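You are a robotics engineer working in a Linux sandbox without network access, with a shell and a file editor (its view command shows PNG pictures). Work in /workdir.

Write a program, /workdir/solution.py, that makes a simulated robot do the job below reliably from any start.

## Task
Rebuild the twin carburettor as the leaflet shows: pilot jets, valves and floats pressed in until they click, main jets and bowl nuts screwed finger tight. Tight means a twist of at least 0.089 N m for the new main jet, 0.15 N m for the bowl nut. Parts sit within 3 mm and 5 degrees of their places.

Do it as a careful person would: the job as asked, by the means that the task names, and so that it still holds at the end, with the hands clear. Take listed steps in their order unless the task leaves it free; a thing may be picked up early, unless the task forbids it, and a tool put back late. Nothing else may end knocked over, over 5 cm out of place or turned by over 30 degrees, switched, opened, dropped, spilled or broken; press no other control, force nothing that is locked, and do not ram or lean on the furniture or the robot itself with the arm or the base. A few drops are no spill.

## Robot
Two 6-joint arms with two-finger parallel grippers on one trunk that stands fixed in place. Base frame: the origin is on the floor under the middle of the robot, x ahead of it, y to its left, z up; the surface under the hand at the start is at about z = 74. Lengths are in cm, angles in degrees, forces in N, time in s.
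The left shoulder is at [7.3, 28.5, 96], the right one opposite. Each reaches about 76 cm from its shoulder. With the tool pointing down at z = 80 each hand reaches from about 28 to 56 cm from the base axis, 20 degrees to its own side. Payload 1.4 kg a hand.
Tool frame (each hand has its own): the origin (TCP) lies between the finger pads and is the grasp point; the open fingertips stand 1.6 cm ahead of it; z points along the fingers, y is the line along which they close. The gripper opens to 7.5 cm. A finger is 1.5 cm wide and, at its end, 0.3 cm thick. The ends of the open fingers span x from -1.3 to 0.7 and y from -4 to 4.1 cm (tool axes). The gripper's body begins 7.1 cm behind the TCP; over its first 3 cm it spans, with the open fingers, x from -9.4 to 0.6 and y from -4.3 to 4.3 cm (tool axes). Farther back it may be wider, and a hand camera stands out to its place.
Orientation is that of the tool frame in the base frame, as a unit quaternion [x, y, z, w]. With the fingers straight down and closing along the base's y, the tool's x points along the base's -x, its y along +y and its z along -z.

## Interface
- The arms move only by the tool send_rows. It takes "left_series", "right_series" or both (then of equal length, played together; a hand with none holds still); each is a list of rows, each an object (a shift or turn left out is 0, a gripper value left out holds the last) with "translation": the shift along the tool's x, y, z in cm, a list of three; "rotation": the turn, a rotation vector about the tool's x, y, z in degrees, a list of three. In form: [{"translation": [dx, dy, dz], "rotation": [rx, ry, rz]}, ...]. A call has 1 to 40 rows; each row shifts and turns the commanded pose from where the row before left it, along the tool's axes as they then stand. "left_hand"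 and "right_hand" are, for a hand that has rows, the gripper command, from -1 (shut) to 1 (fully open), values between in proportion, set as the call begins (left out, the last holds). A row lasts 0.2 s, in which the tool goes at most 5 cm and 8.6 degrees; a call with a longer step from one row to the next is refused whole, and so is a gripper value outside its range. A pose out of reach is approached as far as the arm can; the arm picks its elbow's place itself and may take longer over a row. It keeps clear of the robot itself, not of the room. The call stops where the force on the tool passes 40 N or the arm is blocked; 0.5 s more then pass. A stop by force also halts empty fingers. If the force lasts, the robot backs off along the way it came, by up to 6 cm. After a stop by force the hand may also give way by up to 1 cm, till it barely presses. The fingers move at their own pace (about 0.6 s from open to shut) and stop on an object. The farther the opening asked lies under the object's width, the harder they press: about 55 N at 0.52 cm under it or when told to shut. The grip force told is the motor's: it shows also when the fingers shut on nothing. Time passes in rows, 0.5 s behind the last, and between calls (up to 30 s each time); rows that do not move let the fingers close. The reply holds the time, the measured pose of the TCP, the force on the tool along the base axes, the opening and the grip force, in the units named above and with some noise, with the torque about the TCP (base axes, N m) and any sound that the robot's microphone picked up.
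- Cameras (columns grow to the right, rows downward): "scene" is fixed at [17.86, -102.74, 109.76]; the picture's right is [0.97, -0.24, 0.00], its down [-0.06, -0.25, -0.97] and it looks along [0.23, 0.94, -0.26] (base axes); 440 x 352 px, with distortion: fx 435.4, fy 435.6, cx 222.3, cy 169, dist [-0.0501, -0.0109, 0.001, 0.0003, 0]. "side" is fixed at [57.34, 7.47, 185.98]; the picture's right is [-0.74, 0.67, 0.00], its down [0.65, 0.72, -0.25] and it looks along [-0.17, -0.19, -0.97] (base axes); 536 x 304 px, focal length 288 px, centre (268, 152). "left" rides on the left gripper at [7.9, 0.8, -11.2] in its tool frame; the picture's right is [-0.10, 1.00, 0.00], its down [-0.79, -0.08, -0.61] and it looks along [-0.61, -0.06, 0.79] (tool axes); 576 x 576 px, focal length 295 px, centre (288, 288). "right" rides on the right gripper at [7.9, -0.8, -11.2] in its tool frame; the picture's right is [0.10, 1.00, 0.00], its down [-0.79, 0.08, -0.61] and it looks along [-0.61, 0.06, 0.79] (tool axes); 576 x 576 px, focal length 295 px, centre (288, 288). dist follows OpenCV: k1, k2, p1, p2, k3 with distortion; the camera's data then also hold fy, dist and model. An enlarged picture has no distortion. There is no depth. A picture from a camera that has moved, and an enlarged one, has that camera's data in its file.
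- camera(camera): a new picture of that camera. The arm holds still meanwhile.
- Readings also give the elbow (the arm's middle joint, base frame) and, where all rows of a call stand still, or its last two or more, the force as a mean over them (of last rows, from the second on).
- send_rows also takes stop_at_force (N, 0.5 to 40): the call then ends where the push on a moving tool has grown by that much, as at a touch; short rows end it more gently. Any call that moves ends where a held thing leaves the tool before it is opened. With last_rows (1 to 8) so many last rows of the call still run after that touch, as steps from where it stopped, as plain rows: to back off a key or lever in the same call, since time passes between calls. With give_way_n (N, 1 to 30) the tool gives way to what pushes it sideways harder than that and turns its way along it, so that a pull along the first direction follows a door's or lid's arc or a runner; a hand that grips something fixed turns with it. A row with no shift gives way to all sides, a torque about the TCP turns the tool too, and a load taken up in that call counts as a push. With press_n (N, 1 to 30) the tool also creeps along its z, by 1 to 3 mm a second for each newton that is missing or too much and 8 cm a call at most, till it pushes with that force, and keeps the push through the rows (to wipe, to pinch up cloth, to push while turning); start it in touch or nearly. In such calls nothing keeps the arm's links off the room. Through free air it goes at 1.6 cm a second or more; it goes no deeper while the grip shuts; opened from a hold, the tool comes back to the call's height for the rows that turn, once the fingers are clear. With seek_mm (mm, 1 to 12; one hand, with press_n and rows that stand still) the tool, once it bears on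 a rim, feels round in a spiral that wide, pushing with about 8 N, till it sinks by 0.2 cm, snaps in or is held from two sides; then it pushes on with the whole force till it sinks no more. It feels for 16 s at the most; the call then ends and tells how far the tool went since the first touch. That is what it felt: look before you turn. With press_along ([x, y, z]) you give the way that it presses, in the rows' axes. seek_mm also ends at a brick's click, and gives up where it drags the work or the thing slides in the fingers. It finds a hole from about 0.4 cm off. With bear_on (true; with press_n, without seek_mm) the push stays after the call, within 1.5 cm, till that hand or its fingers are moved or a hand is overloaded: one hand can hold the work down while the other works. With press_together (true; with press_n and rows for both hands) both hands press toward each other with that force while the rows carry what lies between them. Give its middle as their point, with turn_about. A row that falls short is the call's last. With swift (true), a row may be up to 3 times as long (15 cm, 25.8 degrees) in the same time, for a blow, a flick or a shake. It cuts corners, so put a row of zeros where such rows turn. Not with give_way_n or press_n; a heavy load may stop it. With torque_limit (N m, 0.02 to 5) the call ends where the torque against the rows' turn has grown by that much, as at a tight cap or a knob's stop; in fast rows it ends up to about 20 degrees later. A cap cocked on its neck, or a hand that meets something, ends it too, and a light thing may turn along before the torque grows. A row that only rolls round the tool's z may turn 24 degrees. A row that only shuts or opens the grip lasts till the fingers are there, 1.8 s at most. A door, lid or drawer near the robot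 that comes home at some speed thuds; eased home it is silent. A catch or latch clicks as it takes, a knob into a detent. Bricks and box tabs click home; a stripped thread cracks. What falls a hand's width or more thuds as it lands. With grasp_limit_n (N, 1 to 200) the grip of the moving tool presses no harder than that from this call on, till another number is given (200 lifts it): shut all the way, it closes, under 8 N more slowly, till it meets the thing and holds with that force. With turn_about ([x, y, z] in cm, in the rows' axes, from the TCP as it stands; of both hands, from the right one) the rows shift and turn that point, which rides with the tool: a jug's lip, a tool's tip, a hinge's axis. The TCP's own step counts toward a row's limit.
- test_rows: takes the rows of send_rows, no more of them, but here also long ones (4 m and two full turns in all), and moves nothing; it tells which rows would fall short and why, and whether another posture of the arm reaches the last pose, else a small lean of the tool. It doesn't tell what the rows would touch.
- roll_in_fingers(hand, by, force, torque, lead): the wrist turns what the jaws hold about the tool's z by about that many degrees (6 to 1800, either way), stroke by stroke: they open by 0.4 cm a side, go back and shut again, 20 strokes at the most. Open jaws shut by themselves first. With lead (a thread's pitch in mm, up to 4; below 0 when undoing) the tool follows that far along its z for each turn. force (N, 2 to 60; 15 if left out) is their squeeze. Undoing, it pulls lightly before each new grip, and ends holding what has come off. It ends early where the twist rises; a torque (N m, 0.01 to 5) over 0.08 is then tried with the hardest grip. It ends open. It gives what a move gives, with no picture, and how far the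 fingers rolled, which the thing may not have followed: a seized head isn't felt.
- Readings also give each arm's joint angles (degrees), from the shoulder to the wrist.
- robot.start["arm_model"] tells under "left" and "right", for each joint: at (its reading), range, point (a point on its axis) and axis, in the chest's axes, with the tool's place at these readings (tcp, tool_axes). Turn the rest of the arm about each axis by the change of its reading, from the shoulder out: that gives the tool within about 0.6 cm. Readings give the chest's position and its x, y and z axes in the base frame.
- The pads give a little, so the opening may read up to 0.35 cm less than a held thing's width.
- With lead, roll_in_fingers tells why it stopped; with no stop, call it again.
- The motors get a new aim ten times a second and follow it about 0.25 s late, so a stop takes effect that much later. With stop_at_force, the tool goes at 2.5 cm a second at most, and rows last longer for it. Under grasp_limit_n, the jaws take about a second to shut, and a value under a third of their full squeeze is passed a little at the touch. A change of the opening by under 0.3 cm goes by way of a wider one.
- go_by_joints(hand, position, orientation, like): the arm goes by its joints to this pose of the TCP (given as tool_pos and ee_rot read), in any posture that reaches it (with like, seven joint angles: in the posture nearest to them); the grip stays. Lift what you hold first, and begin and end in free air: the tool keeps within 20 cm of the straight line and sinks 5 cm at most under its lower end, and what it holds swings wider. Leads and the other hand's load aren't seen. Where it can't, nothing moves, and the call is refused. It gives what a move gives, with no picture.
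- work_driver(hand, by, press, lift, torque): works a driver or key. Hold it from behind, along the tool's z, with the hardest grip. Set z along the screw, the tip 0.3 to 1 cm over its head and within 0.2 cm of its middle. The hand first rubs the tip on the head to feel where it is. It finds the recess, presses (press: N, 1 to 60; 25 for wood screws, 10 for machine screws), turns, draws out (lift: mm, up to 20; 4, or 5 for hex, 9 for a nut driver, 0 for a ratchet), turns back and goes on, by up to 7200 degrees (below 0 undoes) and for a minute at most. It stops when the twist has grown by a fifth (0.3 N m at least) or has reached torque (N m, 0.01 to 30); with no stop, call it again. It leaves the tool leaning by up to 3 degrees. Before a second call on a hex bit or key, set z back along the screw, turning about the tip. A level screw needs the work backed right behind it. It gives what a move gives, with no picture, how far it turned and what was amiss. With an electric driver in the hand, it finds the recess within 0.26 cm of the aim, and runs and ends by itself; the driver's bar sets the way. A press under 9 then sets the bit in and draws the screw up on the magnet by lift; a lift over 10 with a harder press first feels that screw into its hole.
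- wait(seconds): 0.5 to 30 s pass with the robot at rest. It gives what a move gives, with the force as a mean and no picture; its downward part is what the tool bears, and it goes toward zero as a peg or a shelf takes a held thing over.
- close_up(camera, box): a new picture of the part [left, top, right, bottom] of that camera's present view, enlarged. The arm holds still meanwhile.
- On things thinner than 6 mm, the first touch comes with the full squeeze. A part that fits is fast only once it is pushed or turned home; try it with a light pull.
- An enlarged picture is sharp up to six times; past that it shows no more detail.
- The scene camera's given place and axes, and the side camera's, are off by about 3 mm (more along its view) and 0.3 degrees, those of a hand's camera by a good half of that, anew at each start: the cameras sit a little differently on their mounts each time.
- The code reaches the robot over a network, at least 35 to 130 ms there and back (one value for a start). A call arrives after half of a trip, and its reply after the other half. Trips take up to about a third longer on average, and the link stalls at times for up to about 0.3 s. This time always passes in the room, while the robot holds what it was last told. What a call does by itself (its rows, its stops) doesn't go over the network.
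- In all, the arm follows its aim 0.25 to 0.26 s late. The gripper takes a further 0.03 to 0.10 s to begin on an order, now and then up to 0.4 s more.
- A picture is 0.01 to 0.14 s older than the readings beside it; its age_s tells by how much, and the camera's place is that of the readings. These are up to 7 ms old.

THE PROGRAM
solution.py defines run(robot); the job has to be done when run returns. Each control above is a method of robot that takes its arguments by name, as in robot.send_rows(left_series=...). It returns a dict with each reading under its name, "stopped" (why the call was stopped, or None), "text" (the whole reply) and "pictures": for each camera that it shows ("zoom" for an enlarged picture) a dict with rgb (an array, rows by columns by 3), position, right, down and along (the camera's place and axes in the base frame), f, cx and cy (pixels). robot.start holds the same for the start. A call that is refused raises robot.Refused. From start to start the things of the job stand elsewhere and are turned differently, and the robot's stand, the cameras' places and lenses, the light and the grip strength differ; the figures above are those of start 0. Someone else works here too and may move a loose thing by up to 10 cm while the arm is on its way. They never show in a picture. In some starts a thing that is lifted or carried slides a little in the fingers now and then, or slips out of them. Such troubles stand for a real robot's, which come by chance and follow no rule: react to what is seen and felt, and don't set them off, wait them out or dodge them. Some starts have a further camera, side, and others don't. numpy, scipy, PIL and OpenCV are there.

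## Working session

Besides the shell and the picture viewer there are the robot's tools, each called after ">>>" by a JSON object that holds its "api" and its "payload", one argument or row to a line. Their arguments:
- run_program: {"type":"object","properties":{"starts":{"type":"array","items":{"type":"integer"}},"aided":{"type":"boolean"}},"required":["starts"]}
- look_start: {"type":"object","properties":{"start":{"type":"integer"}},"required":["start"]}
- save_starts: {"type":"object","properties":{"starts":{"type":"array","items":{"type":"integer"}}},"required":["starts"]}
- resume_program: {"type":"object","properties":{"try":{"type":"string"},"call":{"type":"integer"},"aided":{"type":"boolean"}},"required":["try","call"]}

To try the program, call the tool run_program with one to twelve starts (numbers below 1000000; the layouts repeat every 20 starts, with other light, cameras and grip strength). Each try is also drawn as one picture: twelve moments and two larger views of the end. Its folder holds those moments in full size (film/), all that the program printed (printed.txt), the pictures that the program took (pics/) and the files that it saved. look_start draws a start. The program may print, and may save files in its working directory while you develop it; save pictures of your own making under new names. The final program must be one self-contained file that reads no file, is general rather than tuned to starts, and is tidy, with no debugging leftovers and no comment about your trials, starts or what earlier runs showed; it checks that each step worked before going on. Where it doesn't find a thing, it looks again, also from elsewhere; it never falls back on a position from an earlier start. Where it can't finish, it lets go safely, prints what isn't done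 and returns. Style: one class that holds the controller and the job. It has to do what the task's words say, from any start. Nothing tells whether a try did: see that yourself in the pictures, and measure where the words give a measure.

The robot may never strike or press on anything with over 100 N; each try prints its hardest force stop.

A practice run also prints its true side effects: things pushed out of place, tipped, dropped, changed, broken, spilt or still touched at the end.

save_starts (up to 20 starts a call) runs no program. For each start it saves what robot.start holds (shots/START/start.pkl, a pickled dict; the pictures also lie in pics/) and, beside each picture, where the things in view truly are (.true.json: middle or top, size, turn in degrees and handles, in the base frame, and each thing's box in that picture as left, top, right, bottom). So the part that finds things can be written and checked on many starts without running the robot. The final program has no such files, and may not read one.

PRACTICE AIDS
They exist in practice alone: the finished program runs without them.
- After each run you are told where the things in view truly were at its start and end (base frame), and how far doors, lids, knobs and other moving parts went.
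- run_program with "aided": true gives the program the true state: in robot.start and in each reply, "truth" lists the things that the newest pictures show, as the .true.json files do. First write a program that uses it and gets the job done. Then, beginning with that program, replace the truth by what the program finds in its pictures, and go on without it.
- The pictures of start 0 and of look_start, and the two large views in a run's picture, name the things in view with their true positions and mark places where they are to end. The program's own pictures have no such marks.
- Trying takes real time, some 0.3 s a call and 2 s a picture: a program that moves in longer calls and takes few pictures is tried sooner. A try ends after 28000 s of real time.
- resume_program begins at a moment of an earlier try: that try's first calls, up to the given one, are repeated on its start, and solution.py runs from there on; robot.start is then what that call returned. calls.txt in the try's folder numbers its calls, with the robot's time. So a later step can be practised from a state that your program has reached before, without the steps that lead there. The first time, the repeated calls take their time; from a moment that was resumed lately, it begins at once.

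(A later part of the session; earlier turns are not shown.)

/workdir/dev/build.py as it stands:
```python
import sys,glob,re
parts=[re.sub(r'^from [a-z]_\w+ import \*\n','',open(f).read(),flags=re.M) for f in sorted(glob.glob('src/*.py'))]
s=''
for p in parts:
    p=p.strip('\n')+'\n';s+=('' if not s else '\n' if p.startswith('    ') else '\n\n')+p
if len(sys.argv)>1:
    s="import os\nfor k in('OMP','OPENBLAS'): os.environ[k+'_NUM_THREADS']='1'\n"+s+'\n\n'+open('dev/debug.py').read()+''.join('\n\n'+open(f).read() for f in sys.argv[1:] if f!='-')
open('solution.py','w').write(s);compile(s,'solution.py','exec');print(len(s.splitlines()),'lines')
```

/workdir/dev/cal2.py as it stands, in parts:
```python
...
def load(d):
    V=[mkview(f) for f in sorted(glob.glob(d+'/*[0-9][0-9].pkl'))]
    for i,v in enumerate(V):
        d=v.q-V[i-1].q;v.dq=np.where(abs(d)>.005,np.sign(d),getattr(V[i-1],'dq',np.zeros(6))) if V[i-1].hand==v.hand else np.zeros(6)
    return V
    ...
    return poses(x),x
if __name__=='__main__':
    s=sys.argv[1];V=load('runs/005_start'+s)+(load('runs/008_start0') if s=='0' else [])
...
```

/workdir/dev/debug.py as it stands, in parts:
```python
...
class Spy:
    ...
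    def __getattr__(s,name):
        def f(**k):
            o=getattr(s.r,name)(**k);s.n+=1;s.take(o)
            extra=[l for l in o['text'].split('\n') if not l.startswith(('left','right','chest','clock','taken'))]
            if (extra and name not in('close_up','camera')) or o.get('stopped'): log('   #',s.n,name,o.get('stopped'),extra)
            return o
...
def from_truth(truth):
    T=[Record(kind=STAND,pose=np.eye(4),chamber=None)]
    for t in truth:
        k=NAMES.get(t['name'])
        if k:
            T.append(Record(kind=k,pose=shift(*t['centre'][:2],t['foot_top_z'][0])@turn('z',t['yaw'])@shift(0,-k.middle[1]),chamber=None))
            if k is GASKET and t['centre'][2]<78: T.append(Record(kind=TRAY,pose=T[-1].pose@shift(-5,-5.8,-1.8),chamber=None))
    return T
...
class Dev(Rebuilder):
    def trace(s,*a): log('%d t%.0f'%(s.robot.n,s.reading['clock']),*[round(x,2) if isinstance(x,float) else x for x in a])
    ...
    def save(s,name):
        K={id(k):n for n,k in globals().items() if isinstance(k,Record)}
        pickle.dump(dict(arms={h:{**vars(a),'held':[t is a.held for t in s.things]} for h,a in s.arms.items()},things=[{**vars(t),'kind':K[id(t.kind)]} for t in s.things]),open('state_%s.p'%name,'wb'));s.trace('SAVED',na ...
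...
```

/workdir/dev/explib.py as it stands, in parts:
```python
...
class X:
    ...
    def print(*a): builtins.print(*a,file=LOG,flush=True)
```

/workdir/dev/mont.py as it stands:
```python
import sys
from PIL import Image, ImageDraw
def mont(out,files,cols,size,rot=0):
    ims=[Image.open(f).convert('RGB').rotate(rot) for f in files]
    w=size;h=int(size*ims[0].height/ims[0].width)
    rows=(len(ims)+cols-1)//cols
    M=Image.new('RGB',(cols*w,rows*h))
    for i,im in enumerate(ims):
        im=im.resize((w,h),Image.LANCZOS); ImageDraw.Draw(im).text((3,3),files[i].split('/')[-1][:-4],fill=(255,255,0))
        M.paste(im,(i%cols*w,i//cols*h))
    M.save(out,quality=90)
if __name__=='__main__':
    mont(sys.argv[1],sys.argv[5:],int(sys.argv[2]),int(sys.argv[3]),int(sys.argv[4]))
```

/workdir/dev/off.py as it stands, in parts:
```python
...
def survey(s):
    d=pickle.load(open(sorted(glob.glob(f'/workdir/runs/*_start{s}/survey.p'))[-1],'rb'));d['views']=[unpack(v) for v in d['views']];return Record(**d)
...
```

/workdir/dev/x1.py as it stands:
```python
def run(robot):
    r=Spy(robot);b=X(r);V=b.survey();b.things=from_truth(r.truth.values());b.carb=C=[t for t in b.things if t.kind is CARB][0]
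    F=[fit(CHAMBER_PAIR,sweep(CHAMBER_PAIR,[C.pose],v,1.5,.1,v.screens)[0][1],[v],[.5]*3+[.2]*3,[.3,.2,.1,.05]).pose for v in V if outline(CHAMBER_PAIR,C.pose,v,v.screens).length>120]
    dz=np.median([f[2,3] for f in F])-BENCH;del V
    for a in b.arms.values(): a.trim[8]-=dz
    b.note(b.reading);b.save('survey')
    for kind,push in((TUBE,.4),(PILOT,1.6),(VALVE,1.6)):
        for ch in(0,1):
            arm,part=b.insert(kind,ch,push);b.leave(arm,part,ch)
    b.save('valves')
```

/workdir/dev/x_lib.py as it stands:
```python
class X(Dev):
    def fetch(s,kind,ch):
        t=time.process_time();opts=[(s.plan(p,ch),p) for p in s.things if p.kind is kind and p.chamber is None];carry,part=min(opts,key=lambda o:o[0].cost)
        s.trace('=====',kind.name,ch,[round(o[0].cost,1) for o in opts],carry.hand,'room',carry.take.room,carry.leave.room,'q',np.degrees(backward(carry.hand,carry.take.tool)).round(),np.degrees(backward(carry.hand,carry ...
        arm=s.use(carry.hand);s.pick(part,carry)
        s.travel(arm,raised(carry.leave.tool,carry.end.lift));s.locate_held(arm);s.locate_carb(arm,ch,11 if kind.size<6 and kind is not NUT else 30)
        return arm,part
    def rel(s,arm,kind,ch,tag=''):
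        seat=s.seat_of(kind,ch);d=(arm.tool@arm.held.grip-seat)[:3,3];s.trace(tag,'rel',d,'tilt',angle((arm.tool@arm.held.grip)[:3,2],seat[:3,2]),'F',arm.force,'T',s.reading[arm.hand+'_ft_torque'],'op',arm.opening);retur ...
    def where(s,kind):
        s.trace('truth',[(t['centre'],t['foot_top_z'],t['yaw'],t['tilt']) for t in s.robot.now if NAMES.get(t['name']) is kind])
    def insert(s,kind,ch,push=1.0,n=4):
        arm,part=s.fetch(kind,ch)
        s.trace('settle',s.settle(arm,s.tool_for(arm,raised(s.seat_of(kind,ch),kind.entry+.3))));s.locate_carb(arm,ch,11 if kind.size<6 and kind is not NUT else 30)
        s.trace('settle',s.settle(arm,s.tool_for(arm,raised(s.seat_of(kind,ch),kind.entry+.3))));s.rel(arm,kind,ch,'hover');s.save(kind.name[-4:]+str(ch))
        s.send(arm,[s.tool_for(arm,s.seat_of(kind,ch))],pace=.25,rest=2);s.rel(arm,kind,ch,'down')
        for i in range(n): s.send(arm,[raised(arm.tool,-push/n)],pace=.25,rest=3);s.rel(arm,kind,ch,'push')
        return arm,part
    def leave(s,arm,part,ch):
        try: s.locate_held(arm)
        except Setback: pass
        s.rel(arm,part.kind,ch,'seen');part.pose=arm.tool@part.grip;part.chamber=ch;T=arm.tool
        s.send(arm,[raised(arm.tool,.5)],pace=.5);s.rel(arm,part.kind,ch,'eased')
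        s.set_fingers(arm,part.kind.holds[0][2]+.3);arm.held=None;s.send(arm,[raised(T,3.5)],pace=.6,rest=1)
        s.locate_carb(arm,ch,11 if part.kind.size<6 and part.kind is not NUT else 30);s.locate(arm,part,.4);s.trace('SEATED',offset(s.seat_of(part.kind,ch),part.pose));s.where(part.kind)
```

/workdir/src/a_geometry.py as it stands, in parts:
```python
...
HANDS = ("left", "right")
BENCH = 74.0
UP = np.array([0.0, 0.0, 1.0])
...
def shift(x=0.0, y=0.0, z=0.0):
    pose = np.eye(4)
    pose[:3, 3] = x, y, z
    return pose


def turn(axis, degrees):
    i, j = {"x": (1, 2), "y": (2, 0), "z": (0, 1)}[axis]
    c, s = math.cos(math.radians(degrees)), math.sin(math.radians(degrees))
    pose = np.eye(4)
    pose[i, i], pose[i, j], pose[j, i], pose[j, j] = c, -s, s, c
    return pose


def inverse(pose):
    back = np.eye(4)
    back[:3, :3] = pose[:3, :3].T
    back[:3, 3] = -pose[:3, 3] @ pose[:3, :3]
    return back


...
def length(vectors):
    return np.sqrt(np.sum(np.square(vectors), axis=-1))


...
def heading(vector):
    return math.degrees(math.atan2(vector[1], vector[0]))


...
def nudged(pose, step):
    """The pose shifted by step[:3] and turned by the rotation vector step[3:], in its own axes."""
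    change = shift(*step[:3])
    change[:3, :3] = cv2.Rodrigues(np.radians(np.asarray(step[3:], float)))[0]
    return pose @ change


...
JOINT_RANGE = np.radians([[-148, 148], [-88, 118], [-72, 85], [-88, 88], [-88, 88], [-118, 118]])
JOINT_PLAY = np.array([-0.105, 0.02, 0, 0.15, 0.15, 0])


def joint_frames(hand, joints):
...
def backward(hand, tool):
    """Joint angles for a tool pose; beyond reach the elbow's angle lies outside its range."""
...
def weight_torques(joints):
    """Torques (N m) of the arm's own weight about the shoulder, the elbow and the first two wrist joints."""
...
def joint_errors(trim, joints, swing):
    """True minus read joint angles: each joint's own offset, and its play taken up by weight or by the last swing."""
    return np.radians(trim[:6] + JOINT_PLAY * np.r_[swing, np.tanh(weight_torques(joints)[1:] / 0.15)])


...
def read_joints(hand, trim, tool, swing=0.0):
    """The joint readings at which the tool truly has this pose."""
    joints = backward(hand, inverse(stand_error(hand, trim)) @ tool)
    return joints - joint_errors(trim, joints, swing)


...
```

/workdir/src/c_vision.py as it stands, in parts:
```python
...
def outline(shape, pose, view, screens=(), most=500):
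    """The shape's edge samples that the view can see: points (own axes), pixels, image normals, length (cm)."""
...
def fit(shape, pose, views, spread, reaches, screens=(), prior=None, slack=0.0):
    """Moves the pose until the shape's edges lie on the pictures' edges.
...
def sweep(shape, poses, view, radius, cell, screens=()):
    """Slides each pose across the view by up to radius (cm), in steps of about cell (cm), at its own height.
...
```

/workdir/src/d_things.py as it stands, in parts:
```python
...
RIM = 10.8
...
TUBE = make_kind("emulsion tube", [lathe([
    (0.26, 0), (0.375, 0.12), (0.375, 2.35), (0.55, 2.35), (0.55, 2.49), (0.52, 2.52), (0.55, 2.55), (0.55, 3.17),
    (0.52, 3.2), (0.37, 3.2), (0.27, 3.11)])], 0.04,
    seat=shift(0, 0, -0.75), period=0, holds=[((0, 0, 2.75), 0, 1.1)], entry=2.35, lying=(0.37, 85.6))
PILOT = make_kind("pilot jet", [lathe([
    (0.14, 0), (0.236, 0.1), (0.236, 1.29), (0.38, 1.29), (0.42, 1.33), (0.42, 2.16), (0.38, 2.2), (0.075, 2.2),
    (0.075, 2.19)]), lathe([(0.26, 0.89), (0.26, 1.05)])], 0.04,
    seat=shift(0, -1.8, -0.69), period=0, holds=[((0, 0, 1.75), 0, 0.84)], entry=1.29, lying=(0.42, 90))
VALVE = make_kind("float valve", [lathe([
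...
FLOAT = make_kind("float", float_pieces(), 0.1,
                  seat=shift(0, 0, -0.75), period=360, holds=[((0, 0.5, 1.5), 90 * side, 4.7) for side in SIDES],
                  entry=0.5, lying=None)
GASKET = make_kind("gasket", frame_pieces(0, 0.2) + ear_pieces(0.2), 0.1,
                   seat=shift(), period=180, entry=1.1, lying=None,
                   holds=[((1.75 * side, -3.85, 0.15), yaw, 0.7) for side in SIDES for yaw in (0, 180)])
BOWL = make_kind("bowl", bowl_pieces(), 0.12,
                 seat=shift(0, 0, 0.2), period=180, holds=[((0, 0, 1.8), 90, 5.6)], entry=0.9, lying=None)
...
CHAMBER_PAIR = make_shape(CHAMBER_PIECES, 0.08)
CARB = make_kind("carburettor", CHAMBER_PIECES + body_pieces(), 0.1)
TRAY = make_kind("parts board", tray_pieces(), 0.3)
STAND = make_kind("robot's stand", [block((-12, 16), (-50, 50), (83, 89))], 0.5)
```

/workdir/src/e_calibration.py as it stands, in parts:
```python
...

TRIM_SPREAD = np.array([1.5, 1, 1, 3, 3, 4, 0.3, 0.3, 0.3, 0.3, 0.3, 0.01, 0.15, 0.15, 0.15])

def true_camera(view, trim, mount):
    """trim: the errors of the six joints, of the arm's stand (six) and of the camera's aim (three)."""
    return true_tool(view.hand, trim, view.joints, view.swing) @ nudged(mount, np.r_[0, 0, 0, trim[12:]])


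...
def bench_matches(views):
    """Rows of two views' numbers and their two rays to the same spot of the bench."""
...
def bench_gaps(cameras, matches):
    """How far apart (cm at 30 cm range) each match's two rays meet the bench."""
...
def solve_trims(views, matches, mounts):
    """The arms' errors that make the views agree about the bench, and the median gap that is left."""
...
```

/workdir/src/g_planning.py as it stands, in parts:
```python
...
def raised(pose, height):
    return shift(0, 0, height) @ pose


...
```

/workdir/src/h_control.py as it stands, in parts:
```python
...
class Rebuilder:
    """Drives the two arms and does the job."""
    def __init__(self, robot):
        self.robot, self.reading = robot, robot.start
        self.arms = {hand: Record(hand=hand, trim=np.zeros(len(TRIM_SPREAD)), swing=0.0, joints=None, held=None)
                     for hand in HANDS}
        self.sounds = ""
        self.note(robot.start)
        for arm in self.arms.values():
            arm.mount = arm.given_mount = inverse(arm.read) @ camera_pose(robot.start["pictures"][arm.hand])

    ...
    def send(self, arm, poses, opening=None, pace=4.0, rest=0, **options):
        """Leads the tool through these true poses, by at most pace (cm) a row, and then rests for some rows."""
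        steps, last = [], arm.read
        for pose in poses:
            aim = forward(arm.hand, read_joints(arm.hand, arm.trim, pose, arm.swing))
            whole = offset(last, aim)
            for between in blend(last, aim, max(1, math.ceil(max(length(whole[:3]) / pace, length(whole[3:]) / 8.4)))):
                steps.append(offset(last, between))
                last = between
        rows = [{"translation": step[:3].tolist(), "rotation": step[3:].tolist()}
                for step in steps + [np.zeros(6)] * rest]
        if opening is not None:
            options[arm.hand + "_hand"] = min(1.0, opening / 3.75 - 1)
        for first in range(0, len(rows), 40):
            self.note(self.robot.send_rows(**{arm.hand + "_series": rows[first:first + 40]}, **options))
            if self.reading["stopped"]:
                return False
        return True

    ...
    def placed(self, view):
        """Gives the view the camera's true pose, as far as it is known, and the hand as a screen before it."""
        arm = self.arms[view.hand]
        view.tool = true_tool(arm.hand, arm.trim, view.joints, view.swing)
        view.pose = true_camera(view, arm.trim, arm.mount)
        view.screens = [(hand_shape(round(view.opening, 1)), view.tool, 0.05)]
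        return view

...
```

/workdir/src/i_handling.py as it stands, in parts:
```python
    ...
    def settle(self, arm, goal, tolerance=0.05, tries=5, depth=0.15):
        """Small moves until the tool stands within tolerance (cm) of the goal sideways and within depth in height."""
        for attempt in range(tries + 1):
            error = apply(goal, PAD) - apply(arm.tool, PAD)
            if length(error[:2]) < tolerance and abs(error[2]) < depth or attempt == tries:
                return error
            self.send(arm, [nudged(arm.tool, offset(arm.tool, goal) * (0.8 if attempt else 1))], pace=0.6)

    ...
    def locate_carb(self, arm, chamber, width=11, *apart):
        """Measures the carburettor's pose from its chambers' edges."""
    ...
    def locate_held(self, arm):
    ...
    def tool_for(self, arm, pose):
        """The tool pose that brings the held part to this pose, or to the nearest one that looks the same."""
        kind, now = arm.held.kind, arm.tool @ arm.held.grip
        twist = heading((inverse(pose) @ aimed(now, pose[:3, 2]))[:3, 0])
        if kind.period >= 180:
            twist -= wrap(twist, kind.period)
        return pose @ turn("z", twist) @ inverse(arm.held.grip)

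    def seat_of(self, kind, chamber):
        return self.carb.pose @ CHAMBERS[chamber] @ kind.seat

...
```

```bash
cd /workdir && for d in runs/013_*; do echo $d $(grep -c head $d/log.txt); grep -v head $d/log.txt | cut -c1-150; done; ls shots/2/pics shots/3/pics; sed -i "s/'chest','clock','taken'/'chest','clock','taken','head'/" dev/debug.py
```

```text
runs/013_start10 0
gap 0.0522409979905596 70.83397364616394 2.788242377 162
[ 0.86  1.97 -1.65  3.94  1.88  1.11  0.08  0.17  0.06  0.14 -0.88  0.    0.06 -0.13  0.19] [-0.2   0.19 -0.06]
[ 1.26  0.86 -0.18 -1.66  0.92 -1.35 -0.08 -0.17  0.29 -0.09 -0.78  0.    0.05 -0.02  0.08] [-0.24  0.15  0.29]
runs/013_start11 0
gap 0.044510613637719104 76.66131639480591 3.180213372 162
[ 2.06  1.52 -1.05  1.77 -1.64 -2.27  0.12  0.4  -0.15  0.03 -1.19  0.    0.2  -0.26  0.21] [ 0.13 -0.02 -0.13]
[ 1.17  1.05  0.41 -3.62  0.73 -0.96 -0.12 -0.4   0.41  0.03 -1.24  0.    0.16 -0.13  0.17] [ 0.12  0.2  -0.16]
runs/013_start12 0
gap 0.05366764096192595 77.25503516197205 3.162125955 163
[-0.2   1.25 -0.99 -0.44  2.16  2.62 -0.   -0.2  -0.   -0.18 -0.82 -0.    0.11 -0.11  0.07] [-0.2   0.17 -0.32]
[ 0.16  0.93  0.25 -2.22 -0.02 -0.93  0.    0.2   0.12 -0.12 -1.2   0.    0.08 -0.18  0.08] [-0.11  0.01 -0.17]
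runs/013_start13 0
gap 0.05304120677174549 76.84373021125793 3.062196561 162
[ 0.86  1.16 -1.07  2.83 -1.2   5.17  0.08  0.06 -0.05 -0.05 -0.55  0.    0.13  0.05  0.28] [ 0.09  0.   -0.19]
[ 1.12  1.19 -0.35  0.66 -1.87  0.59 -0.08 -0.06  0.16  0.15 -0.86  0.    0.2   0.17 -0.16] [ 0.   -0.14 -0.11]
runs/013_start14 0
gap 0.04048844805187954 67.32603192329407 3.294083588 163
[-0.67  1.14  0.04 -1.37  1.59  1.9  -0.03 -0.04  0.24 -0.04 -1.12 -0.   -0.03 -0.   -0.01] [-0.19 -0.15  0.14]
[-0.14  1.2  -0.59  0.02 -0.88 -0.22  0.03  0.04 -0.01  0.18 -1.03 -0.    0.07  0.17 -0.2 ] [-0.07 -0.27 -0.13]
runs/013_start15 0
gap 0.040384891124044094 69.15432739257812 2.738261478 162
[-1.76  1.02 -0.04 -3.58 -0.77 -2.48 -0.13  0.51  0.55 -0.15 -0.64 -0.    0.21 -0.02  0.14] [-0.    0.    0.11]
[-1.51  1.34 -1.    2.48 -0.86  1.26  0.13 -0.51  0.03 -0.19 -0.8  -0.    0.19  0.15 -0.36] [ 0.13  0.01 -0.29]
runs/013_start16 0
gap 0.04174830760336536 68.11229944229126 2.737245075 162
[-0.8   1.49 -0.56 -3.62  1.57  1.58 -0.06  0.25  0.47 -0.04 -1.08 -0.    0.23 -0.14 -0.1 ] [-0.09 -0.07 -0.04]
[-0.78  1.17 -0.4  -2.14  1.31  2.07  0.06 -0.25  0.4  -0.1  -0.83 -0.    0.05  0.07  0.01] [ 0.06 -0.02 -0.08]
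runs/013_start17 0
gap 0.06451626653681239 71.93719053268433 2.64906806 163
[-2.17  1.59 -1.05 -0.38  0.58  2.83 -0.17  0.2   0.12 -0.18 -1.09 -0.    0.17  0.07  0.07] [-0.26  0.13  0.09]
[-2.35  0.39 -1.68  6.61  0.96  0.21  0.17 -0.2  -0.97 -0.01 -0.35 -0.    0.24  0.09 -0.13] [-0.11 -0.06 -0.09]
runs/013_start18 0
gap 0.05359873534191882 78.45323991775513 2.907925288 162
[ 0.69  1.1  -1.41  4.46 -0.48  0.89  0.06  0.18 -0.47  0.25 -0.77  0.    0.12 -0.1   0.02] [-0.16 -0.09  0.4 ]
[ 0.88  0.73 -0.07  1.29 -0.91 -1.69 -0.06 -0.18  0.2  -0.06 -0.57  0.   -0.03 -0.03 -0.05] [ 0.11  0.26 -0.07]
shots/2/pics:
000_left.json
000_left.png
000_left.true.json
000_right.json
000_right.png
000_right.true.json
000_scene.json
000_scene.png
000_scene.true.json
000_side.json
000_side.png
000_side.true.json

shots/3/pics:
000_left.json
000_left.png
000_left.true.json
000_right.json
000_right.png
000_right.true.json
000_scene.json
000_scene.png
000_scene.true.json
000_side.json
000_side.png
000_side.true.json
```

```bash
cd /workdir && cat > /tmp/t.py <<'E'
exec(open('/workdir/dev/off.py').read())
for s in range(20):
    d=pickle.load(open(f'shots/{s}/start.pkl','rb'))
    S=pickle.load(open(sorted(glob.glob(f'/workdir/runs/*_start{s}/survey.p'))[-1],'rb'))
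    names={}
    for t in S['truth']: names[t['name']]=names.get(t['name'],0)+1
    print(s,list(d['pictures']),[k for k in d if 'head' in k],d['chest position'],np.array(d['chest axes'])[:2].ravel()[[1,2,5]]*57.3,d['pictures']['left']['f'],d['pictures']['left']['rgb'].shape,{k:v for k,v in names.items() if v!=(1 if k=='twin carburettor' else 2)})
print(S['truth'][0]);print(S['truth'][3])
E
python /tmp/t.py; rm -f pics/m.jpg; python dev/mont.py pics/m.jpg 2 536 0 shots/2/pics/000_side.png shots/3/pics/000_side.png
```

```text
0 ['scene', 'right', 'left', 'side'] [] [-0.02, 0.01, 96.0] [-0.01  0.    0.  ] 294.6 (576, 576, 3) {'bowl nut': 1}
1 ['scene', 'right', 'left', 'side'] [] [0.0, 0.0, 96.0] [-0.01  0.    0.  ] 294.6 (576, 576, 3) {'bowl nut': 1}
2 ['scene', 'right', 'left', 'side'] ['head pan, tilt'] [0.01, -0.0, 96.0] [-0.01  0.    0.  ] 294.6 (576, 576, 3) {'bowl nut': 1}
3 ['scene', 'right', 'left', 'side'] [] [-0.02, 0.01, 96.01] [-0.01  0.    0.  ] 294.6 (576, 576, 3) {'bowl nut': 1}
4 ['scene', 'right', 'left', 'side'] [] [-0.0, 0.01, 96.0] [-0.01  0.    0.  ] 294.6 (576, 576, 3) {'bowl nut': 1}
5 ['scene', 'right', 'left', 'side'] [] [0.01, -0.01, 96.01] [-0.01  0.    0.  ] 294.6 (576, 576, 3) {'bowl nut': 1}
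6 ['scene', 'right', 'left', 'side'] [] [0.01, 0.01, 96.0] [-0.01  0.    0.  ] 294.6 (576, 576, 3) {'bowl nut': 1}
7 ['scene', 'right', 'left', 'side'] [] [0.01, 0.01, 96.01] [-0.01  0.    0.  ] 294.6 (576, 576, 3) {'bowl nut': 1}
8 ['scene', 'right', 'left', 'side'] [] [-0.02, -0.0, 95.98] [-0.01  0.    0.  ] 294.6 (576, 576, 3) {'bowl nut': 1}
9 ['scene', 'right', 'left', 'side'] [] [0.0, 0.02, 96.0] [-0.01  0.    0.  ] 294.6 (576, 576, 3) {'bowl nut': 1}
10 ['scene', 'right', 'left', 'side'] [] [0.01, 0.01, 96.01] [-0.01  0.    0.  ] 294.6 (576, 576, 3) {'bowl nut': 1}
11 ['scene', 'right', 'left', 'side'] [] [0.0, -0.01, 96.02] [0. 0. 0.] 294.6 (576, 576, 3) {'bowl nut': 1}
12 ['scene', 'right', 'left', 'side'] [] [-0.01, -0.01, 96.0] [0. 0. 0.] 294.6 (576, 576, 3) {'bowl nut': 1}
13 ['scene', 'right', 'left', 'side'] [] [0.01, 0.0, 96.0] [-0.01  0.    0.  ] 294.6 (576, 576, 3) {'bowl nut': 1}
14 ['scene', 'right', 'left', 'side'] [] [0.01, -0.01, 95.99] [-0.01  0.    0.  ] 294.6 (576, 576, 3) {'bowl nut': 1}
15 ['scene', 'right', 'left', 'side'] [] [-0.02, -0.02, 96.01] [-0.01  0.    0.  ] 294.6 (576, 576, 3) {'bowl nut': 1}
16 ['scene', 'right', 'left', 'side'] [] [0.0, -0.0, 96.0] [-0.01  0.    0.  ] 294.6 (576, 576, 3) {'bowl nut': 1}
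17 ['scene', 'right', 'left', 'side'] [] [0.0, -0.03, 96.01] [0. 0. 0.] 294.6 (576, 576, 3) {'bowl nut': 1}
18 ['scene', 'right', 'left', 'side'] [] [0.0, 0.0, 96.0] [-0.01  0.    0.  ] 294.6 (576, 576, 3) {'bowl nut': 1}
19 ['scene', 'right', 'left', 'side'] [] [0.0, 0.01, 95.98] [-0.01  0.    0.  ] 294.6 (576, 576, 3) {'bowl nut': 1}
{'name': 'twin carburettor', 'centre': [47.7, -5.4, 80.2], 'size': [22.4, 12.4, 12.4], 'yaw': 52.0, 'tilt': 0, 'foot_top_z': [74.0, 86.4]}
{'name': 'carburettor bowl', 'centre': [61.5, 29.8, 76.4], 'size': [6.6, 10.4, 3.5], 'yaw': 153.0, 'tilt': 8, 'foot_top_z': [73.8, 79.0]}
```

View /workdir/pics/m.jpg

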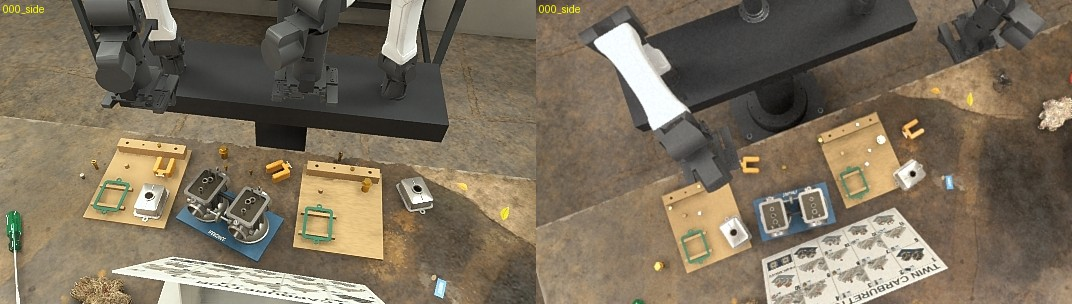

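```bash
cd /workdir && cat > dev/cal6.py <<'E'
exec(open('/workdir/dev/off.py').read())
out={}
for s in range(int(sys.argv[1]),20,2):
    S=survey(s);T=from_truth(S.truth);obs=[]
    for j,t in enumerate(T):
        if t.kind in(CARB,GASKET,TRAY):
            sh=CHAMBER_PAIR if t.kind is CARB else t.kind.shape
            for i,v in enumerate(S.views):
                scr=[(o.kind.shape,o.pose,.1) for o in T if o is not t and o.kind in(CARB,BOWL,FLOAT,STAND)]
                if outline(sh,t.pose,v,v.screens+scr).length>{'c':130,'g':70,'p':130}[t.kind.name[0]]:
                    f=fit(sh,sweep(sh,[t.pose],v,1.5,.1,v.screens+scr)[0][1],[v],[.7]*3+[1.5]*3,[.3,.2,.1,.05,.05],scr)
                    if f.share>.4: obs.append((i,j,t.kind.name[0],inverse(v.pose)@f.pose,t.pose,f.share))
                    v.cache={}
    M=bench_matches(S.views)
    out[s]=dict(obs=obs,M=M,views=[dict(hand=v.hand,joints=v.joints,swing=v.swing) for v in S.views],arms=S.arms)
    print(s,len(obs),len(M))
pickle.dump(out,open(f'/tmp/cal6_{sys.argv[1]}.p','wb'))
E
time (python dev/cal6.py 0 & python dev/cal6.py 1; wait) | tr '\n' ';'
```

```text
1 22 2054;3 24 1791;5 23 1570;7 20 1933;9 21 1648;11 23 2098;13 20 1725;15 19 2031;17 21 2148;19 22 1332;0 24 1804;2 20 1609;4 23 1658;6 26 1820;8 22 1843;10 20 1855;12 21 1823;14 22 2204;16 21 1997;18 19 1842;
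real	0m17.031s
user	0m32.332s
sys	0m0.794s
```

```bash
cd /workdir && cat > dev/cal7.py <<'E'
exec(open('/workdir/dev/off.py').read())
D={**pickle.load(open('/tmp/cal6_0.p','rb')),**pickle.load(open('/tmp/cal6_1.p','rb'))}
SAG=np.zeros(6)
def joint_errors(trim, joints, swing):
    g=weight_torques(joints)
    return np.radians(trim[:6] + JOINT_PLAY * np.r_[swing, np.tanh(g[1:] / 0.15)]+SAG*(g-[0,8,5,0,0,0]))
def solve(d,spread,plane,plane0=(0,0,0)):
    views=[Record(**v) for v in d['views']];matches=d['M'];mounts={h:a['mount'] for h,a in d['arms'].items()}
    def cams(values):
        trims = dict(zip(HANDS, values[:-3].reshape(2, -1)))
        return np.array([true_camera(view, trims[view.hand], mounts[view.hand]) for view in views])
    def gaps(values):
        z,a,b=values[-3:]+plane0
        return bench_gaps(shift(40,0,BENCH)@inverse(nudged(shift(40,0,BENCH),[0,0,z,a,b,0]))@cams(values), matches)
    stiffness = 1 / np.r_[spread,spread,plane] ** 2
    values = np.zeros(len(stiffness))
    for _ in range(3):
        now, step = gaps(values), np.zeros(len(values))
        rates = np.array([(gaps(values + 0.01 * axis) - now).ravel() / 0.01 for axis in np.eye(len(values))])
        for _ in range(6):
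            left = length(now + (step @ rates).reshape(-1, 2))
            typical = np.median(left)
            weighted = rates * np.repeat(1 / (typical ** 2 + left ** 2 / 2), 2) * min(1.0, NN / len(left))
            step = -np.linalg.solve(weighted @ rates.T + np.diag(stiffness), weighted @ now.ravel() + stiffness * values)
        values = values + step
    C=cams(values)
    R=[]
    for i,j,k,rel,P,sh in d['obs']:
        c=shift(0,0,RIM if k=='c' else 0);Q=C[i]@rel@c;P=P@c
        R.append([ord(k),views[i].hand=='left',*P[:2,3],*(Q-P)[:3,3],*Rotation.from_matrix(Q[:3,:3]@P[:3,:3].T).as_rotvec(degrees=True)])
    return values,typical,np.array(R)
NN=300
def test(name,*a):
    res=[solve(D[s],*a) for s in range(20)];V=np.array([r[0] for r in res]);R=np.vstack([r[2] for r in res])
    print('==',name,'gap %.4f'%np.mean([r[1] for r in res]),'plane',V[:,-3:].mean(0),V[:,-3:].std(0));W=V[:,:-3].reshape(40,-1);print(' mean',W.mean(0));print(' std ',W.std(0))
    for k in 'cgp':
        r=R[R[:,0]==ord(k)][:,4:];m=np.median(r,0);print(' ',k,len(r),m,1.48*np.median(abs(r-m),0))
    return R
if __name__=='__main__':
    test('now',TRIM_SPREAD,[1e-3]*3)
    test('plane',[1.5,1,1,3,3,4,.05,.05,.05,.05,.05,.01,.15,.15,.15],[.3,.7,.7])
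    test('plane2',[1.5,1,1,3,3,4,.2,.3,.2,.15,.15,.01,.15,.15,.15],[.3,.7,.7])
E
time python dev/cal7.py
```

```text
== now gap 0.0518 plane [-0.  0.  0.] [0. 0. 0.]
 mean [-0.42  1.03 -0.59  0.01  0.24  0.84  0.   -0.    0.04 -0.05 -0.83 -0.    0.15  0.01  0.03]
 std  [1.15 0.33 0.56 2.54 1.38 2.29 0.09 0.26 0.29 0.15 0.24 0.   0.15 0.17 0.17]
  c 106 [-0.16 -0.01  0.2   0.05  0.03 -0.28] [1.01 0.44 0.08 0.15 0.18 0.88]
  g 146 [ 0.3  -0.06  0.07  0.01  0.17 -0.21] [0.94 0.66 0.13 0.14 0.16 0.91]
  p 181 [ 0.28 -0.05  0.11  0.04  0.12 -0.14] [1.06 0.6  0.13 0.2  0.23 1.09]
== plane gap 0.0567 plane [-0.26  0.05  0.96] [0.37 0.12 0.17]
 mean [-0.41  1.11 -0.97  0.45  0.23  0.85  0.   -0.    0.   -0.   -0.   -0.    0.09  0.01  0.02]
 std  [1.2  0.29 0.62 2.41 1.38 2.29 0.   0.1  0.03 0.05 0.03 0.   0.14 0.16 0.17]
  c 106 [-0.4  -0.06 -0.37  0.07  0.94 -0.35] [1.03 0.44 0.41 0.18 0.23 0.76]
  g 146 [-0.06 -0.12 -0.54  0.06  1.08 -0.25] [1.01 0.63 0.33 0.2  0.22 0.88]
  p 181 [-0.09 -0.07 -0.33  0.06  1.02 -0.18] [1.11 0.54 0.38 0.22 0.22 1.12]
== plane2 gap 0.0512 plane [-0.35  0.04  0.89] [0.24 0.09 0.16]
 mean [-0.43  1.13 -0.77  0.17  0.24  0.85  0.   -0.    0.08 -0.01 -0.05 -0.    0.13  0.01  0.02]
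 std  [1.2  0.31 0.6  2.55 1.38 2.29 0.04 0.25 0.18 0.1  0.13 0.   0.14 0.17 0.18]
  c 106 [-0.33 -0.04 -0.4   0.08  0.86 -0.33] [1.   0.49 0.23 0.17 0.25 0.88]
  g 146 [-0.03 -0.08 -0.52  0.06  1.02 -0.25] [1.   0.67 0.21 0.19 0.26 0.99]
  p 181 [-0.04 -0.07 -0.41  0.07  0.95 -0.18] [1.09 0.64 0.24 0.23 0.22 1.18]
real	0m12.973s
user	0m12.890s
sys	0m0.076s
```

```bash
cd /workdir && cat > /tmp/t.py <<'E'
__name__='x'
exec(open('/workdir/dev/cal7.py').read())
SP=[1.5,1,1,3,3,4,.3,.3,.3,.3,.6,.01,.15,.15,.15]
for sag in eval(sys.argv[1]):
    SAG[:]=sag;test(sag,SP,[1e-3]*3)
E
(python /tmp/t.py "[[0]*6,[0,.05,0,0,0,0],[0,-.05,0,0,0,0]]" > /tmp/o1 & python /tmp/t.py "[[0,0,.1,0,0,0],[0,0,0,.3,0,0],[0,0,0,0,.5,0]]" > /tmp/o2; wait); cat /tmp/o1 /tmp/o2 | grep -v std | grep -v '  p '
```

```text
== [0, 0, 0, 0, 0, 0] gap 0.0511 plane [-0.  0.  0.] [0. 0. 0.]
 mean [-0.42  1.13 -0.64  0.02  0.24  0.84 -0.   -0.    0.01 -0.06 -0.91 -0.    0.15  0.01  0.02]
  c 106 [-0.14 -0.    0.19  0.05 -0.01 -0.29] [1.01 0.43 0.08 0.14 0.18 0.88]
  g 146 [ 0.32 -0.07  0.07  0.02  0.13 -0.21] [0.93 0.67 0.12 0.16 0.15 0.95]
== [0, 0.05, 0, 0, 0, 0] gap 0.0508 plane [0. 0. 0.] [0. 0. 0.]
 mean [-0.41  0.74 -0.08 -0.16  0.24  0.84 -0.   -0.   -0.08 -0.05 -0.83 -0.    0.1   0.01  0.02]
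  c 106 [-0.28  0.01  0.06  0.05  0.01 -0.24] [0.99 0.41 0.1  0.13 0.14 0.9 ]
  g 146 [ 0.19 -0.07 -0.06  0.01  0.13 -0.2 ] [0.9  0.64 0.13 0.18 0.13 0.91]
== [0, -0.05, 0, 0, 0, 0] gap 0.0544 plane [-0.  0.  0.] [0. 0. 0.]
 mean [-0.44  1.52 -1.18  0.2   0.24  0.84 -0.   -0.    0.09 -0.06 -0.99 -0.    0.2   0.01  0.02]
  c 106 [-0.01 -0.02  0.31  0.04 -0.05 -0.28] [1.04 0.44 0.07 0.16 0.27 0.84]
  g 146 [ 0.46 -0.14  0.19  0.04  0.15 -0.22] [0.94 0.78 0.13 0.2  0.18 0.93]
== [0, 0, 0.1, 0, 0, 0] gap 0.0476 plane [-0.  0.  0.] [0. 0. 0.]
 mean [-0.43  1.34 -0.29 -0.46  0.23  0.83 -0.   -0.    0.21 -0.06 -1.04 -0.    0.14  0.    0.04]
  c 106 [-0.06 -0.03  0.17  0.04 -0.01 -0.3 ] [1.05 0.42 0.08 0.15 0.18 0.84]
  g 146 [ 0.41 -0.1   0.08  0.03  0.1  -0.22] [0.9  0.68 0.13 0.19 0.16 0.91]
== [0, 0, 0, 0.3, 0, 0] gap 0.0593 plane [-0.  0. -0.] [0. 0. 0.]
 mean [-0.46  1.58  0.59 -1.41  0.22  0.81 -0.   -0.    0.55 -0.08 -1.19 -0.    0.07 -0.    0.06]
  c 106 [-0.01 -0.06  0.07  0.03  0.05 -0.29] [1.04 0.34 0.07 0.2  0.21 0.75]
  g 146 [ 0.49 -0.16  0.01  0.04  0.14 -0.22] [0.84 0.65 0.18 0.29 0.21 0.84]
== [0, 0, 0, 0, 0.5, 0] gap 0.0519 plane [0. 0. 0.] [0. 0. 0.]
 mean [-0.41  0.36 -0.54  0.46  0.24  0.87 -0.    0.   -0.39 -0.03 -0.75 -0.    0.03  0.02  0.  ]
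  c 106 [-0.35  0.01  0.09  0.05 -0.08 -0.27] [1.05 0.4  0.08 0.13 0.14 0.89]
  g 146 [ 0.08 -0.11 -0.03 -0.03  0.04 -0.19] [0.89 0.69 0.11 0.16 0.15 0.83]
```

```bash
cd /workdir && (python /tmp/t.py "[[0,.05,.1,0,0,0],[0,.05,.2,0,0,0],[0,.08,.15,0,0,0],[0,.06,.13,0,.3,0]]" > /tmp/o1 & python /tmp/t.py "[[0,.05,.15,-.1,0,0],[0,.05,.15,.1,0,0],[0,.04,.15,0,.6,0],[0,.04,.15,.15,.6,0]]" > /tmp/o2; wait); cat /tmp/o1 /tmp/o2 | grep -v std | grep -v '  p '
```

```text
== [0, 0.05, 0.1, 0, 0, 0] gap 0.0456 plane [-0.  0.  0.] [0. 0. 0.]
 mean [-0.42  0.94  0.27 -0.63  0.23  0.83 -0.   -0.    0.12 -0.06 -0.96 -0.    0.08  0.    0.04]
  c 106 [-0.2  -0.02  0.05  0.05  0.01 -0.27] [1.05 0.5  0.09 0.13 0.14 0.85]
  g 146 [ 0.28 -0.12 -0.04 -0.01  0.09 -0.21] [0.9  0.66 0.12 0.19 0.13 0.91]
== [0, 0.05, 0.2, 0, 0, 0] gap 0.0504 plane [-0.  0.  0.] [0. 0. 0.]
 mean [-0.43  1.1   0.62 -1.08  0.22  0.82 -0.   -0.    0.3  -0.07 -1.06 -0.    0.07 -0.    0.05]
  c 106 [-0.16 -0.01  0.03  0.05  0.01 -0.28] [1.05 0.43 0.09 0.14 0.15 0.8 ]
  g 146 [ 0.36 -0.12 -0.05  0.01  0.07 -0.21] [0.83 0.63 0.13 0.22 0.15 0.87]
== [0, 0.08, 0.15, 0, 0, 0] gap 0.0470 plane [-0.  0.  0.] [0. 0. 0.]
 mean [-0.41  0.79  0.78 -0.97  0.23  0.82 -0.   -0.    0.15 -0.06 -0.96 -0.    0.04 -0.    0.05]
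  c 106 [-0.26  0.   -0.03  0.05  0.02 -0.26] [1.04 0.47 0.1  0.15 0.15 0.85]
  g 146 [ 0.23 -0.09 -0.12 -0.01  0.09 -0.2 ] [0.92 0.67 0.13 0.21 0.13 0.88]
== [0, 0.06, 0.13, 0, 0.3, 0] gap 0.0409 plane [0. 0. 0.] [0. 0. 0.]
 mean [-0.41  0.47  0.47 -0.47  0.23  0.84 -0.   -0.   -0.13 -0.05 -0.89 -0.   -0.01  0.    0.03]
  c 106 [-0.36  0.01 -0.05  0.05 -0.04 -0.26] [1.09 0.48 0.09 0.18 0.14 0.88]
  g 146 [ 0.14 -0.11 -0.14 -0.02  0.03 -0.2 ] [0.94 0.66 0.11 0.17 0.13 0.83]
== [0, 0.05, 0.15, -0.1, 0, 0] gap 0.0469 plane [0. 0. 0.] [0. 0. 0.]
 mean [-0.41  0.86 -0.   -0.34  0.24  0.84 -0.   -0.   -0.   -0.06 -0.91 -0.    0.09  0.01  0.03]
  c 106 [-0.22 -0.02  0.07  0.04 -0.01 -0.26] [1.02 0.48 0.09 0.14 0.14 0.88]
  g 146 [ 0.25 -0.12 -0.04  0.01  0.08 -0.21] [0.92 0.68 0.12 0.17 0.13 0.89]
== [0, 0.05, 0.15, 0.1, 0, 0] gap 0.0533 plane [-0.  0.  0.] [0. 0. 0.]
 mean [-0.43  1.16  0.86 -1.33  0.22  0.81 -0.   -0.    0.39 -0.07 -1.09 -0.    0.05 -0.    0.06]
  c 106 [-0.13 -0.03  0.    0.05  0.04 -0.29] [1.02 0.41 0.09 0.15 0.17 0.79]
  g 146 [ 0.38 -0.12 -0.07  0.02  0.08 -0.2 ] [0.84 0.64 0.15 0.25 0.16 0.82]
== [0, 0.04, 0.15, 0, 0.6, 0] gap 0.0436 plane [0. 0. 0.] [0. 0. 0.]
 mean [-0.4   0.21  0.33 -0.17  0.23  0.86 -0.   -0.   -0.33 -0.04 -0.86 -0.   -0.07  0.01  0.02]
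  c 106 [-0.45  0.02 -0.08  0.06 -0.09 -0.26] [1.12 0.44 0.06 0.17 0.14 0.88]
  g 146 [ 0.03 -0.09 -0.17 -0.01 -0.03 -0.19] [0.87 0.69 0.1  0.16 0.16 0.79]
== [0, 0.04, 0.15, 0.15, 0.6, 0] gap 0.0492 plane [0. 0. 0.] [0. 0. 0.]
 mean [-0.42  0.42  1.   -0.93  0.22  0.84 -0.   -0.   -0.02 -0.05 -0.98 -0.   -0.1  -0.    0.04]
  c 106 [-0.41 -0.02 -0.11  0.05 -0.06 -0.3 ] [1.13 0.42 0.06 0.16 0.15 0.81]
  g 146 [ 0.13 -0.13 -0.18 -0.02 -0.01 -0.24] [0.83 0.67 0.12 0.16 0.15 0.83]
```

```bash
cd /workdir && python - <<'E'
import re
p='src/a_geometry.py';s=open(p).read()
s=s.replace("JOINT_PLAY = np.array([-0.105, 0.02, 0, 0.15, 0.15, 0])\n","JOINT_PLAY = np.array([-0.105, 0.02, 0, 0.15, 0.15, 0])\nJOINT_SAG = np.array([0, 0.04, 0.11, 0, 0.3, 0])\n")
s=s.replace('''    """True minus read joint angles: each joint's own offset, and its play taken up by weight or by the last swing."""
    return np.radians(trim[:6] + JOINT_PLAY * np.r_[swing, np.tanh(weight_torques(joints)[1:] / 0.15)])
''','''    """True minus read joint angles: each joint's offset and sag, and its play taken up by weight or the last swing."""
    torques = weight_torques(joints)
    return np.radians(trim[:6] + JOINT_SAG * torques + JOINT_PLAY * np.r_[swing, np.tanh(torques[1:] / 0.15)])
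''')
s=s.replace('''    return joints - joint_errors(trim, joints, swing)
''','''    return joints - joint_errors(trim, joints - np.radians(trim[:6]), swing)
''')
open(p,'w').write(s)
p='src/e_calibration.py';s=open(p).read()
s=s.replace("[1.5, 1, 1, 3, 3, 4, 0.3, 0.3, 0.3, 0.3, 0.3, 0.01, 0.15, 0.15, 0.15]","[1.5, 0.6, 1, 3, 3, 4, 0.3, 0.3, 0.3, 0.3, 1, 0.01, 0.15, 0.15, 0.15]")
open(p,'w').write(s)
E
cat > dev/recal.py <<'E'
exec(open('/workdir/dev/off.py').read())
for s in range(int(sys.argv[1]),20,2):
    f=sorted(glob.glob(f'/workdir/runs/*_start{s}/survey.p'))[-1];d=pickle.load(open(f,'rb'));S=survey(s)
    b=Rebuilder.__new__(Rebuilder);b.arms={h:Record(**a) for h,a in S.arms.items()}
    M=pickle.load(open(f'/tmp/cal6_{s%2}.p','rb'))[s]['M']
    trims,gap=solve_trims(S.views,M,{h:a.mount for h,a in b.arms.items()})
    for h in HANDS: b.arms[h].trim=trims[h]
    for v,p in zip(S.views,d['views']): b.placed(v);p['tool']=v.tool;p['pose']=v.pose
    d['arms']={h:vars(a) for h,a in b.arms.items()};pickle.dump(d,open(f,'wb'))
    if s<4: print(s,gap,trims)
E
python dev/recal.py 0 & python dev/recal.py 1; wait; sed -i 's/SAG\*(g-\[0,8,5,0,0,0\])/JOINT_SAG*g/' dev/cal7.py; cat > /tmp/t.py <<'E'
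__name__='x'
exec(open('/workdir/dev/cal7.py').read())
test('new',TRIM_SPREAD,[1e-3]*3)
E
python /tmp/t.py
```

```text
0 0.04493067197980961 {'left': array([-0.18, -0.29, -0.15, -1.5 ,  1.4 ,  5.63,  0.04, -0.35, -0.07, -0.23, -0.43, -0.  , -0.08,  0.12, -0.17]), 'right': array([ 1.32, -0.07,  0.43, -2.71, -3.32,  0.41, -0.04,  0.35,  0.35, -0.1 , -0.63,  0.  , -0.17,  0.29,  0.06])}
2 0.048585636406562806 {'left': array([-1.69,  0.65, -0.22, -3.93, -0.61, -3.61, -0.17,  0.33,  0.12, -0.27, -1.28, -0.  ,  0.1 , -0.02,  0.19]), 'right': array([-2.51, -0.4 ,  0.48,  0.46,  2.04,  0.36,  0.17, -0.33, -0.12, -0.11, -0.66, -0.  , -0.15, -0.04,  0.09])}
1 0.04830256834076138 {'left': array([-0.53,  0.74, -1.03,  1.6 , -0.39, -0.35, -0.05,  0.11, -0.2 , -0.07, -1.07, -0.  ,  0.25,  0.1 ,  0.21]), 'right': array([-0.71,  0.03, -1.8 ,  4.11, -0.2 ,  0.97,  0.05, -0.11, -0.66, -0.1 , -0.31, -0.  ,  0.13,  0.28, -0.23])}
3 0.0456098894090995 {'left': array([-0.44,  0.34, -0.12, -1.38, -0.09,  1.53, -0.03, -0.1 , -0.12, -0.06, -1.09, -0.  ,  0.21, -0.05,  0.18]), 'right': array([-0.35,  0.26, -0.17,  0.08, -1.06,  2.05,  0.03,  0.1 , -0.24,  0.01, -1.06, -0.  , -0.24, -0.18,  0.33])}
== new gap 0.0407 plane [0. 0. 0.] [0. 0. 0.]
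 mean [-0.41  0.29 -0.35 -0.33  0.23  0.85 -0.   -0.   -0.12 -0.05 -0.91 -0.    0.01  0.    0.03]
 std  [1.15 0.32 0.57 2.59 1.38 2.32 0.09 0.2  0.31 0.14 0.26 0.   0.14 0.17 0.18]
  c 106 [-0.31 -0.01  0.    0.04 -0.05 -0.27] [1.09 0.48 0.08 0.15 0.13 0.88]
  g 146 [ 0.18 -0.12 -0.09 -0.02  0.03 -0.2 ] [0.95 0.67 0.11 0.16 0.12 0.86]
  p 181 [ 0.23 -0.04 -0.05  0.04 -0.06 -0.17] [1.06 0.56 0.12 0.16 0.18 1.12]
```

```bash
cd /workdir && python - <<'E'
p='src/h_control.py';s=open(p).read()
s=s.replace('''            arm.mount = arm.given_mount = inverse''','''            arm.command = arm.read
            arm.mount = arm.given_mount = inverse''')
s=s.replace('''        rows = [{"translation"''','''        arm.command = arm.command @ inverse(arm.read) @ last
        rows = [{"translation"''')
open(p,'w').write(s)
p='src/d_things.py';s=open(p).read()
s=s.replace("seat=shift(0, -1.8, -0.69)","seat=shift(0, -1.8, -0.65)")
open(p,'w').write(s)
E
cat > dev/x2.py <<'E'
def wind(arm): return np.degrees(backward(arm.hand,arm.command)-arm.joints)
def trel(s,arm,kind,ch):
    seat=s.seat_of(kind,ch);d=(arm.tool@arm.held.grip-seat)[:3,3];h=heading(arm.tool[:3,1])-90
    return (turn('z',-h)[:3,:3]@d)
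def trials(s,kind,ch,over):
    arm,part=s.fetch(kind,ch)
    at=lambda z,o=(0,0): shift(*(turn('z',heading(arm.tool[:3,1])-90)[:2,:2]@o))@s.tool_for(arm,raised(s.seat_of(kind,ch),z))
    s.settle(arm,at(kind.entry+.4),.1,2,.3);s.locate_carb(arm,ch);s.locate_held(arm);s.save(kind.name[:3]+str(ch))
    for o in [(0,0),(.17,0),(-.17,0),(0,.17),(0,-.17),(.28,0),(-.28,0),(0,.28),(0,-.28)]:
        s.settle(arm,at(kind.entry+.7,o),.1,2,.3);s.settle(arm,at(kind.entry+.3,o),.05,3,.2);a=trel(s,arm,kind,ch);T=arm.tool
        s.send(arm,[raised(T,-a[2]+kind.entry-.15)],pace=.2);b=trel(s,arm,kind,ch)
        s.send(arm,[raised(arm.tool,-over)],pace=.2,rest=2);c=trel(s,arm,kind,ch)
        s.trace('TRIAL',kind.name[:3],o,a,b,c,arm.force)
        s.send(arm,[raised(arm.tool,over+1.2)],pace=.4)
    s.locate_held(arm)
    s.settle(arm,at(kind.entry+.3,(.1,.28)),.05,4,.2);s.trace('before seek',trel(s,arm,kind,ch),wind(arm))
    s.send(arm,[],rest=2,press_n=8 if kind is TUBE else 20,seek_mm=5,press_along=(-UP@arm.tool[:3,:3]).tolist());s.trace('SEEK',trel(s,arm,kind,ch),arm.force)
    s.send(arm,[],rest=3);s.trace('after',trel(s,arm,kind,ch),arm.force)
    s.leave(arm,part,ch)
def run(robot):
    r=Spy(robot);b=X(r);b.survey();b.things=from_truth(r.truth.values());b.carb=C=[t for t in b.things if t.kind is CARB][0]
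    b.save('survey')
    trials(b,TUBE,0,1.3);trials(b,PILOT,0,.9);b.save('end')
E
python - <<'E'
p='/workdir/dev/x_lib.py';s=open(p).read()
s=s.replace("class X(Dev):\n","""class X(Dev):
    def begin(b):
        V=b.survey();b.things=from_truth(b.robot.truth.values());b.carb=C=[t for t in b.things if t.kind is CARB][0]
        F=[fit(CHAMBER_PAIR,sweep(CHAMBER_PAIR,[C.pose],v,3,.15,v.screens)[0][1],[v],[.5]*3+[.2,.2,2],[.4,.3,.2,.1,.05]) for v in V if outline(CHAMBER_PAIR,C.pose,v,v.screens).length>120]
        f=max(F,key=lambda f:f.share).pose;G=shift(*f[:2,3],BENCH)@turn('z',heading(f[:3,0]))@inverse(C.pose)
        for t in b.things[1:]: t.pose=G@t.pose
        b.save('survey')
""")
s=s.replace("s.send(arm,[raised(arm.tool,.5)],pace=.5);s.rel(arm,part.kind,ch,'eased')\n        ","")
open(p,'w').write(s)
p='/workdir/dev/x2.py';s=open(p).read()
s=s.replace("b.survey();b.things=from_truth(r.truth.values());b.carb=C=[t for t in b.things if t.kind is CARB][0]\n    b.save('survey')","b.begin()")
open(p,'w').write(s)
E
python dev/build.py dev/x_lib.py dev/x2.py
```

```text
1153 lines
```

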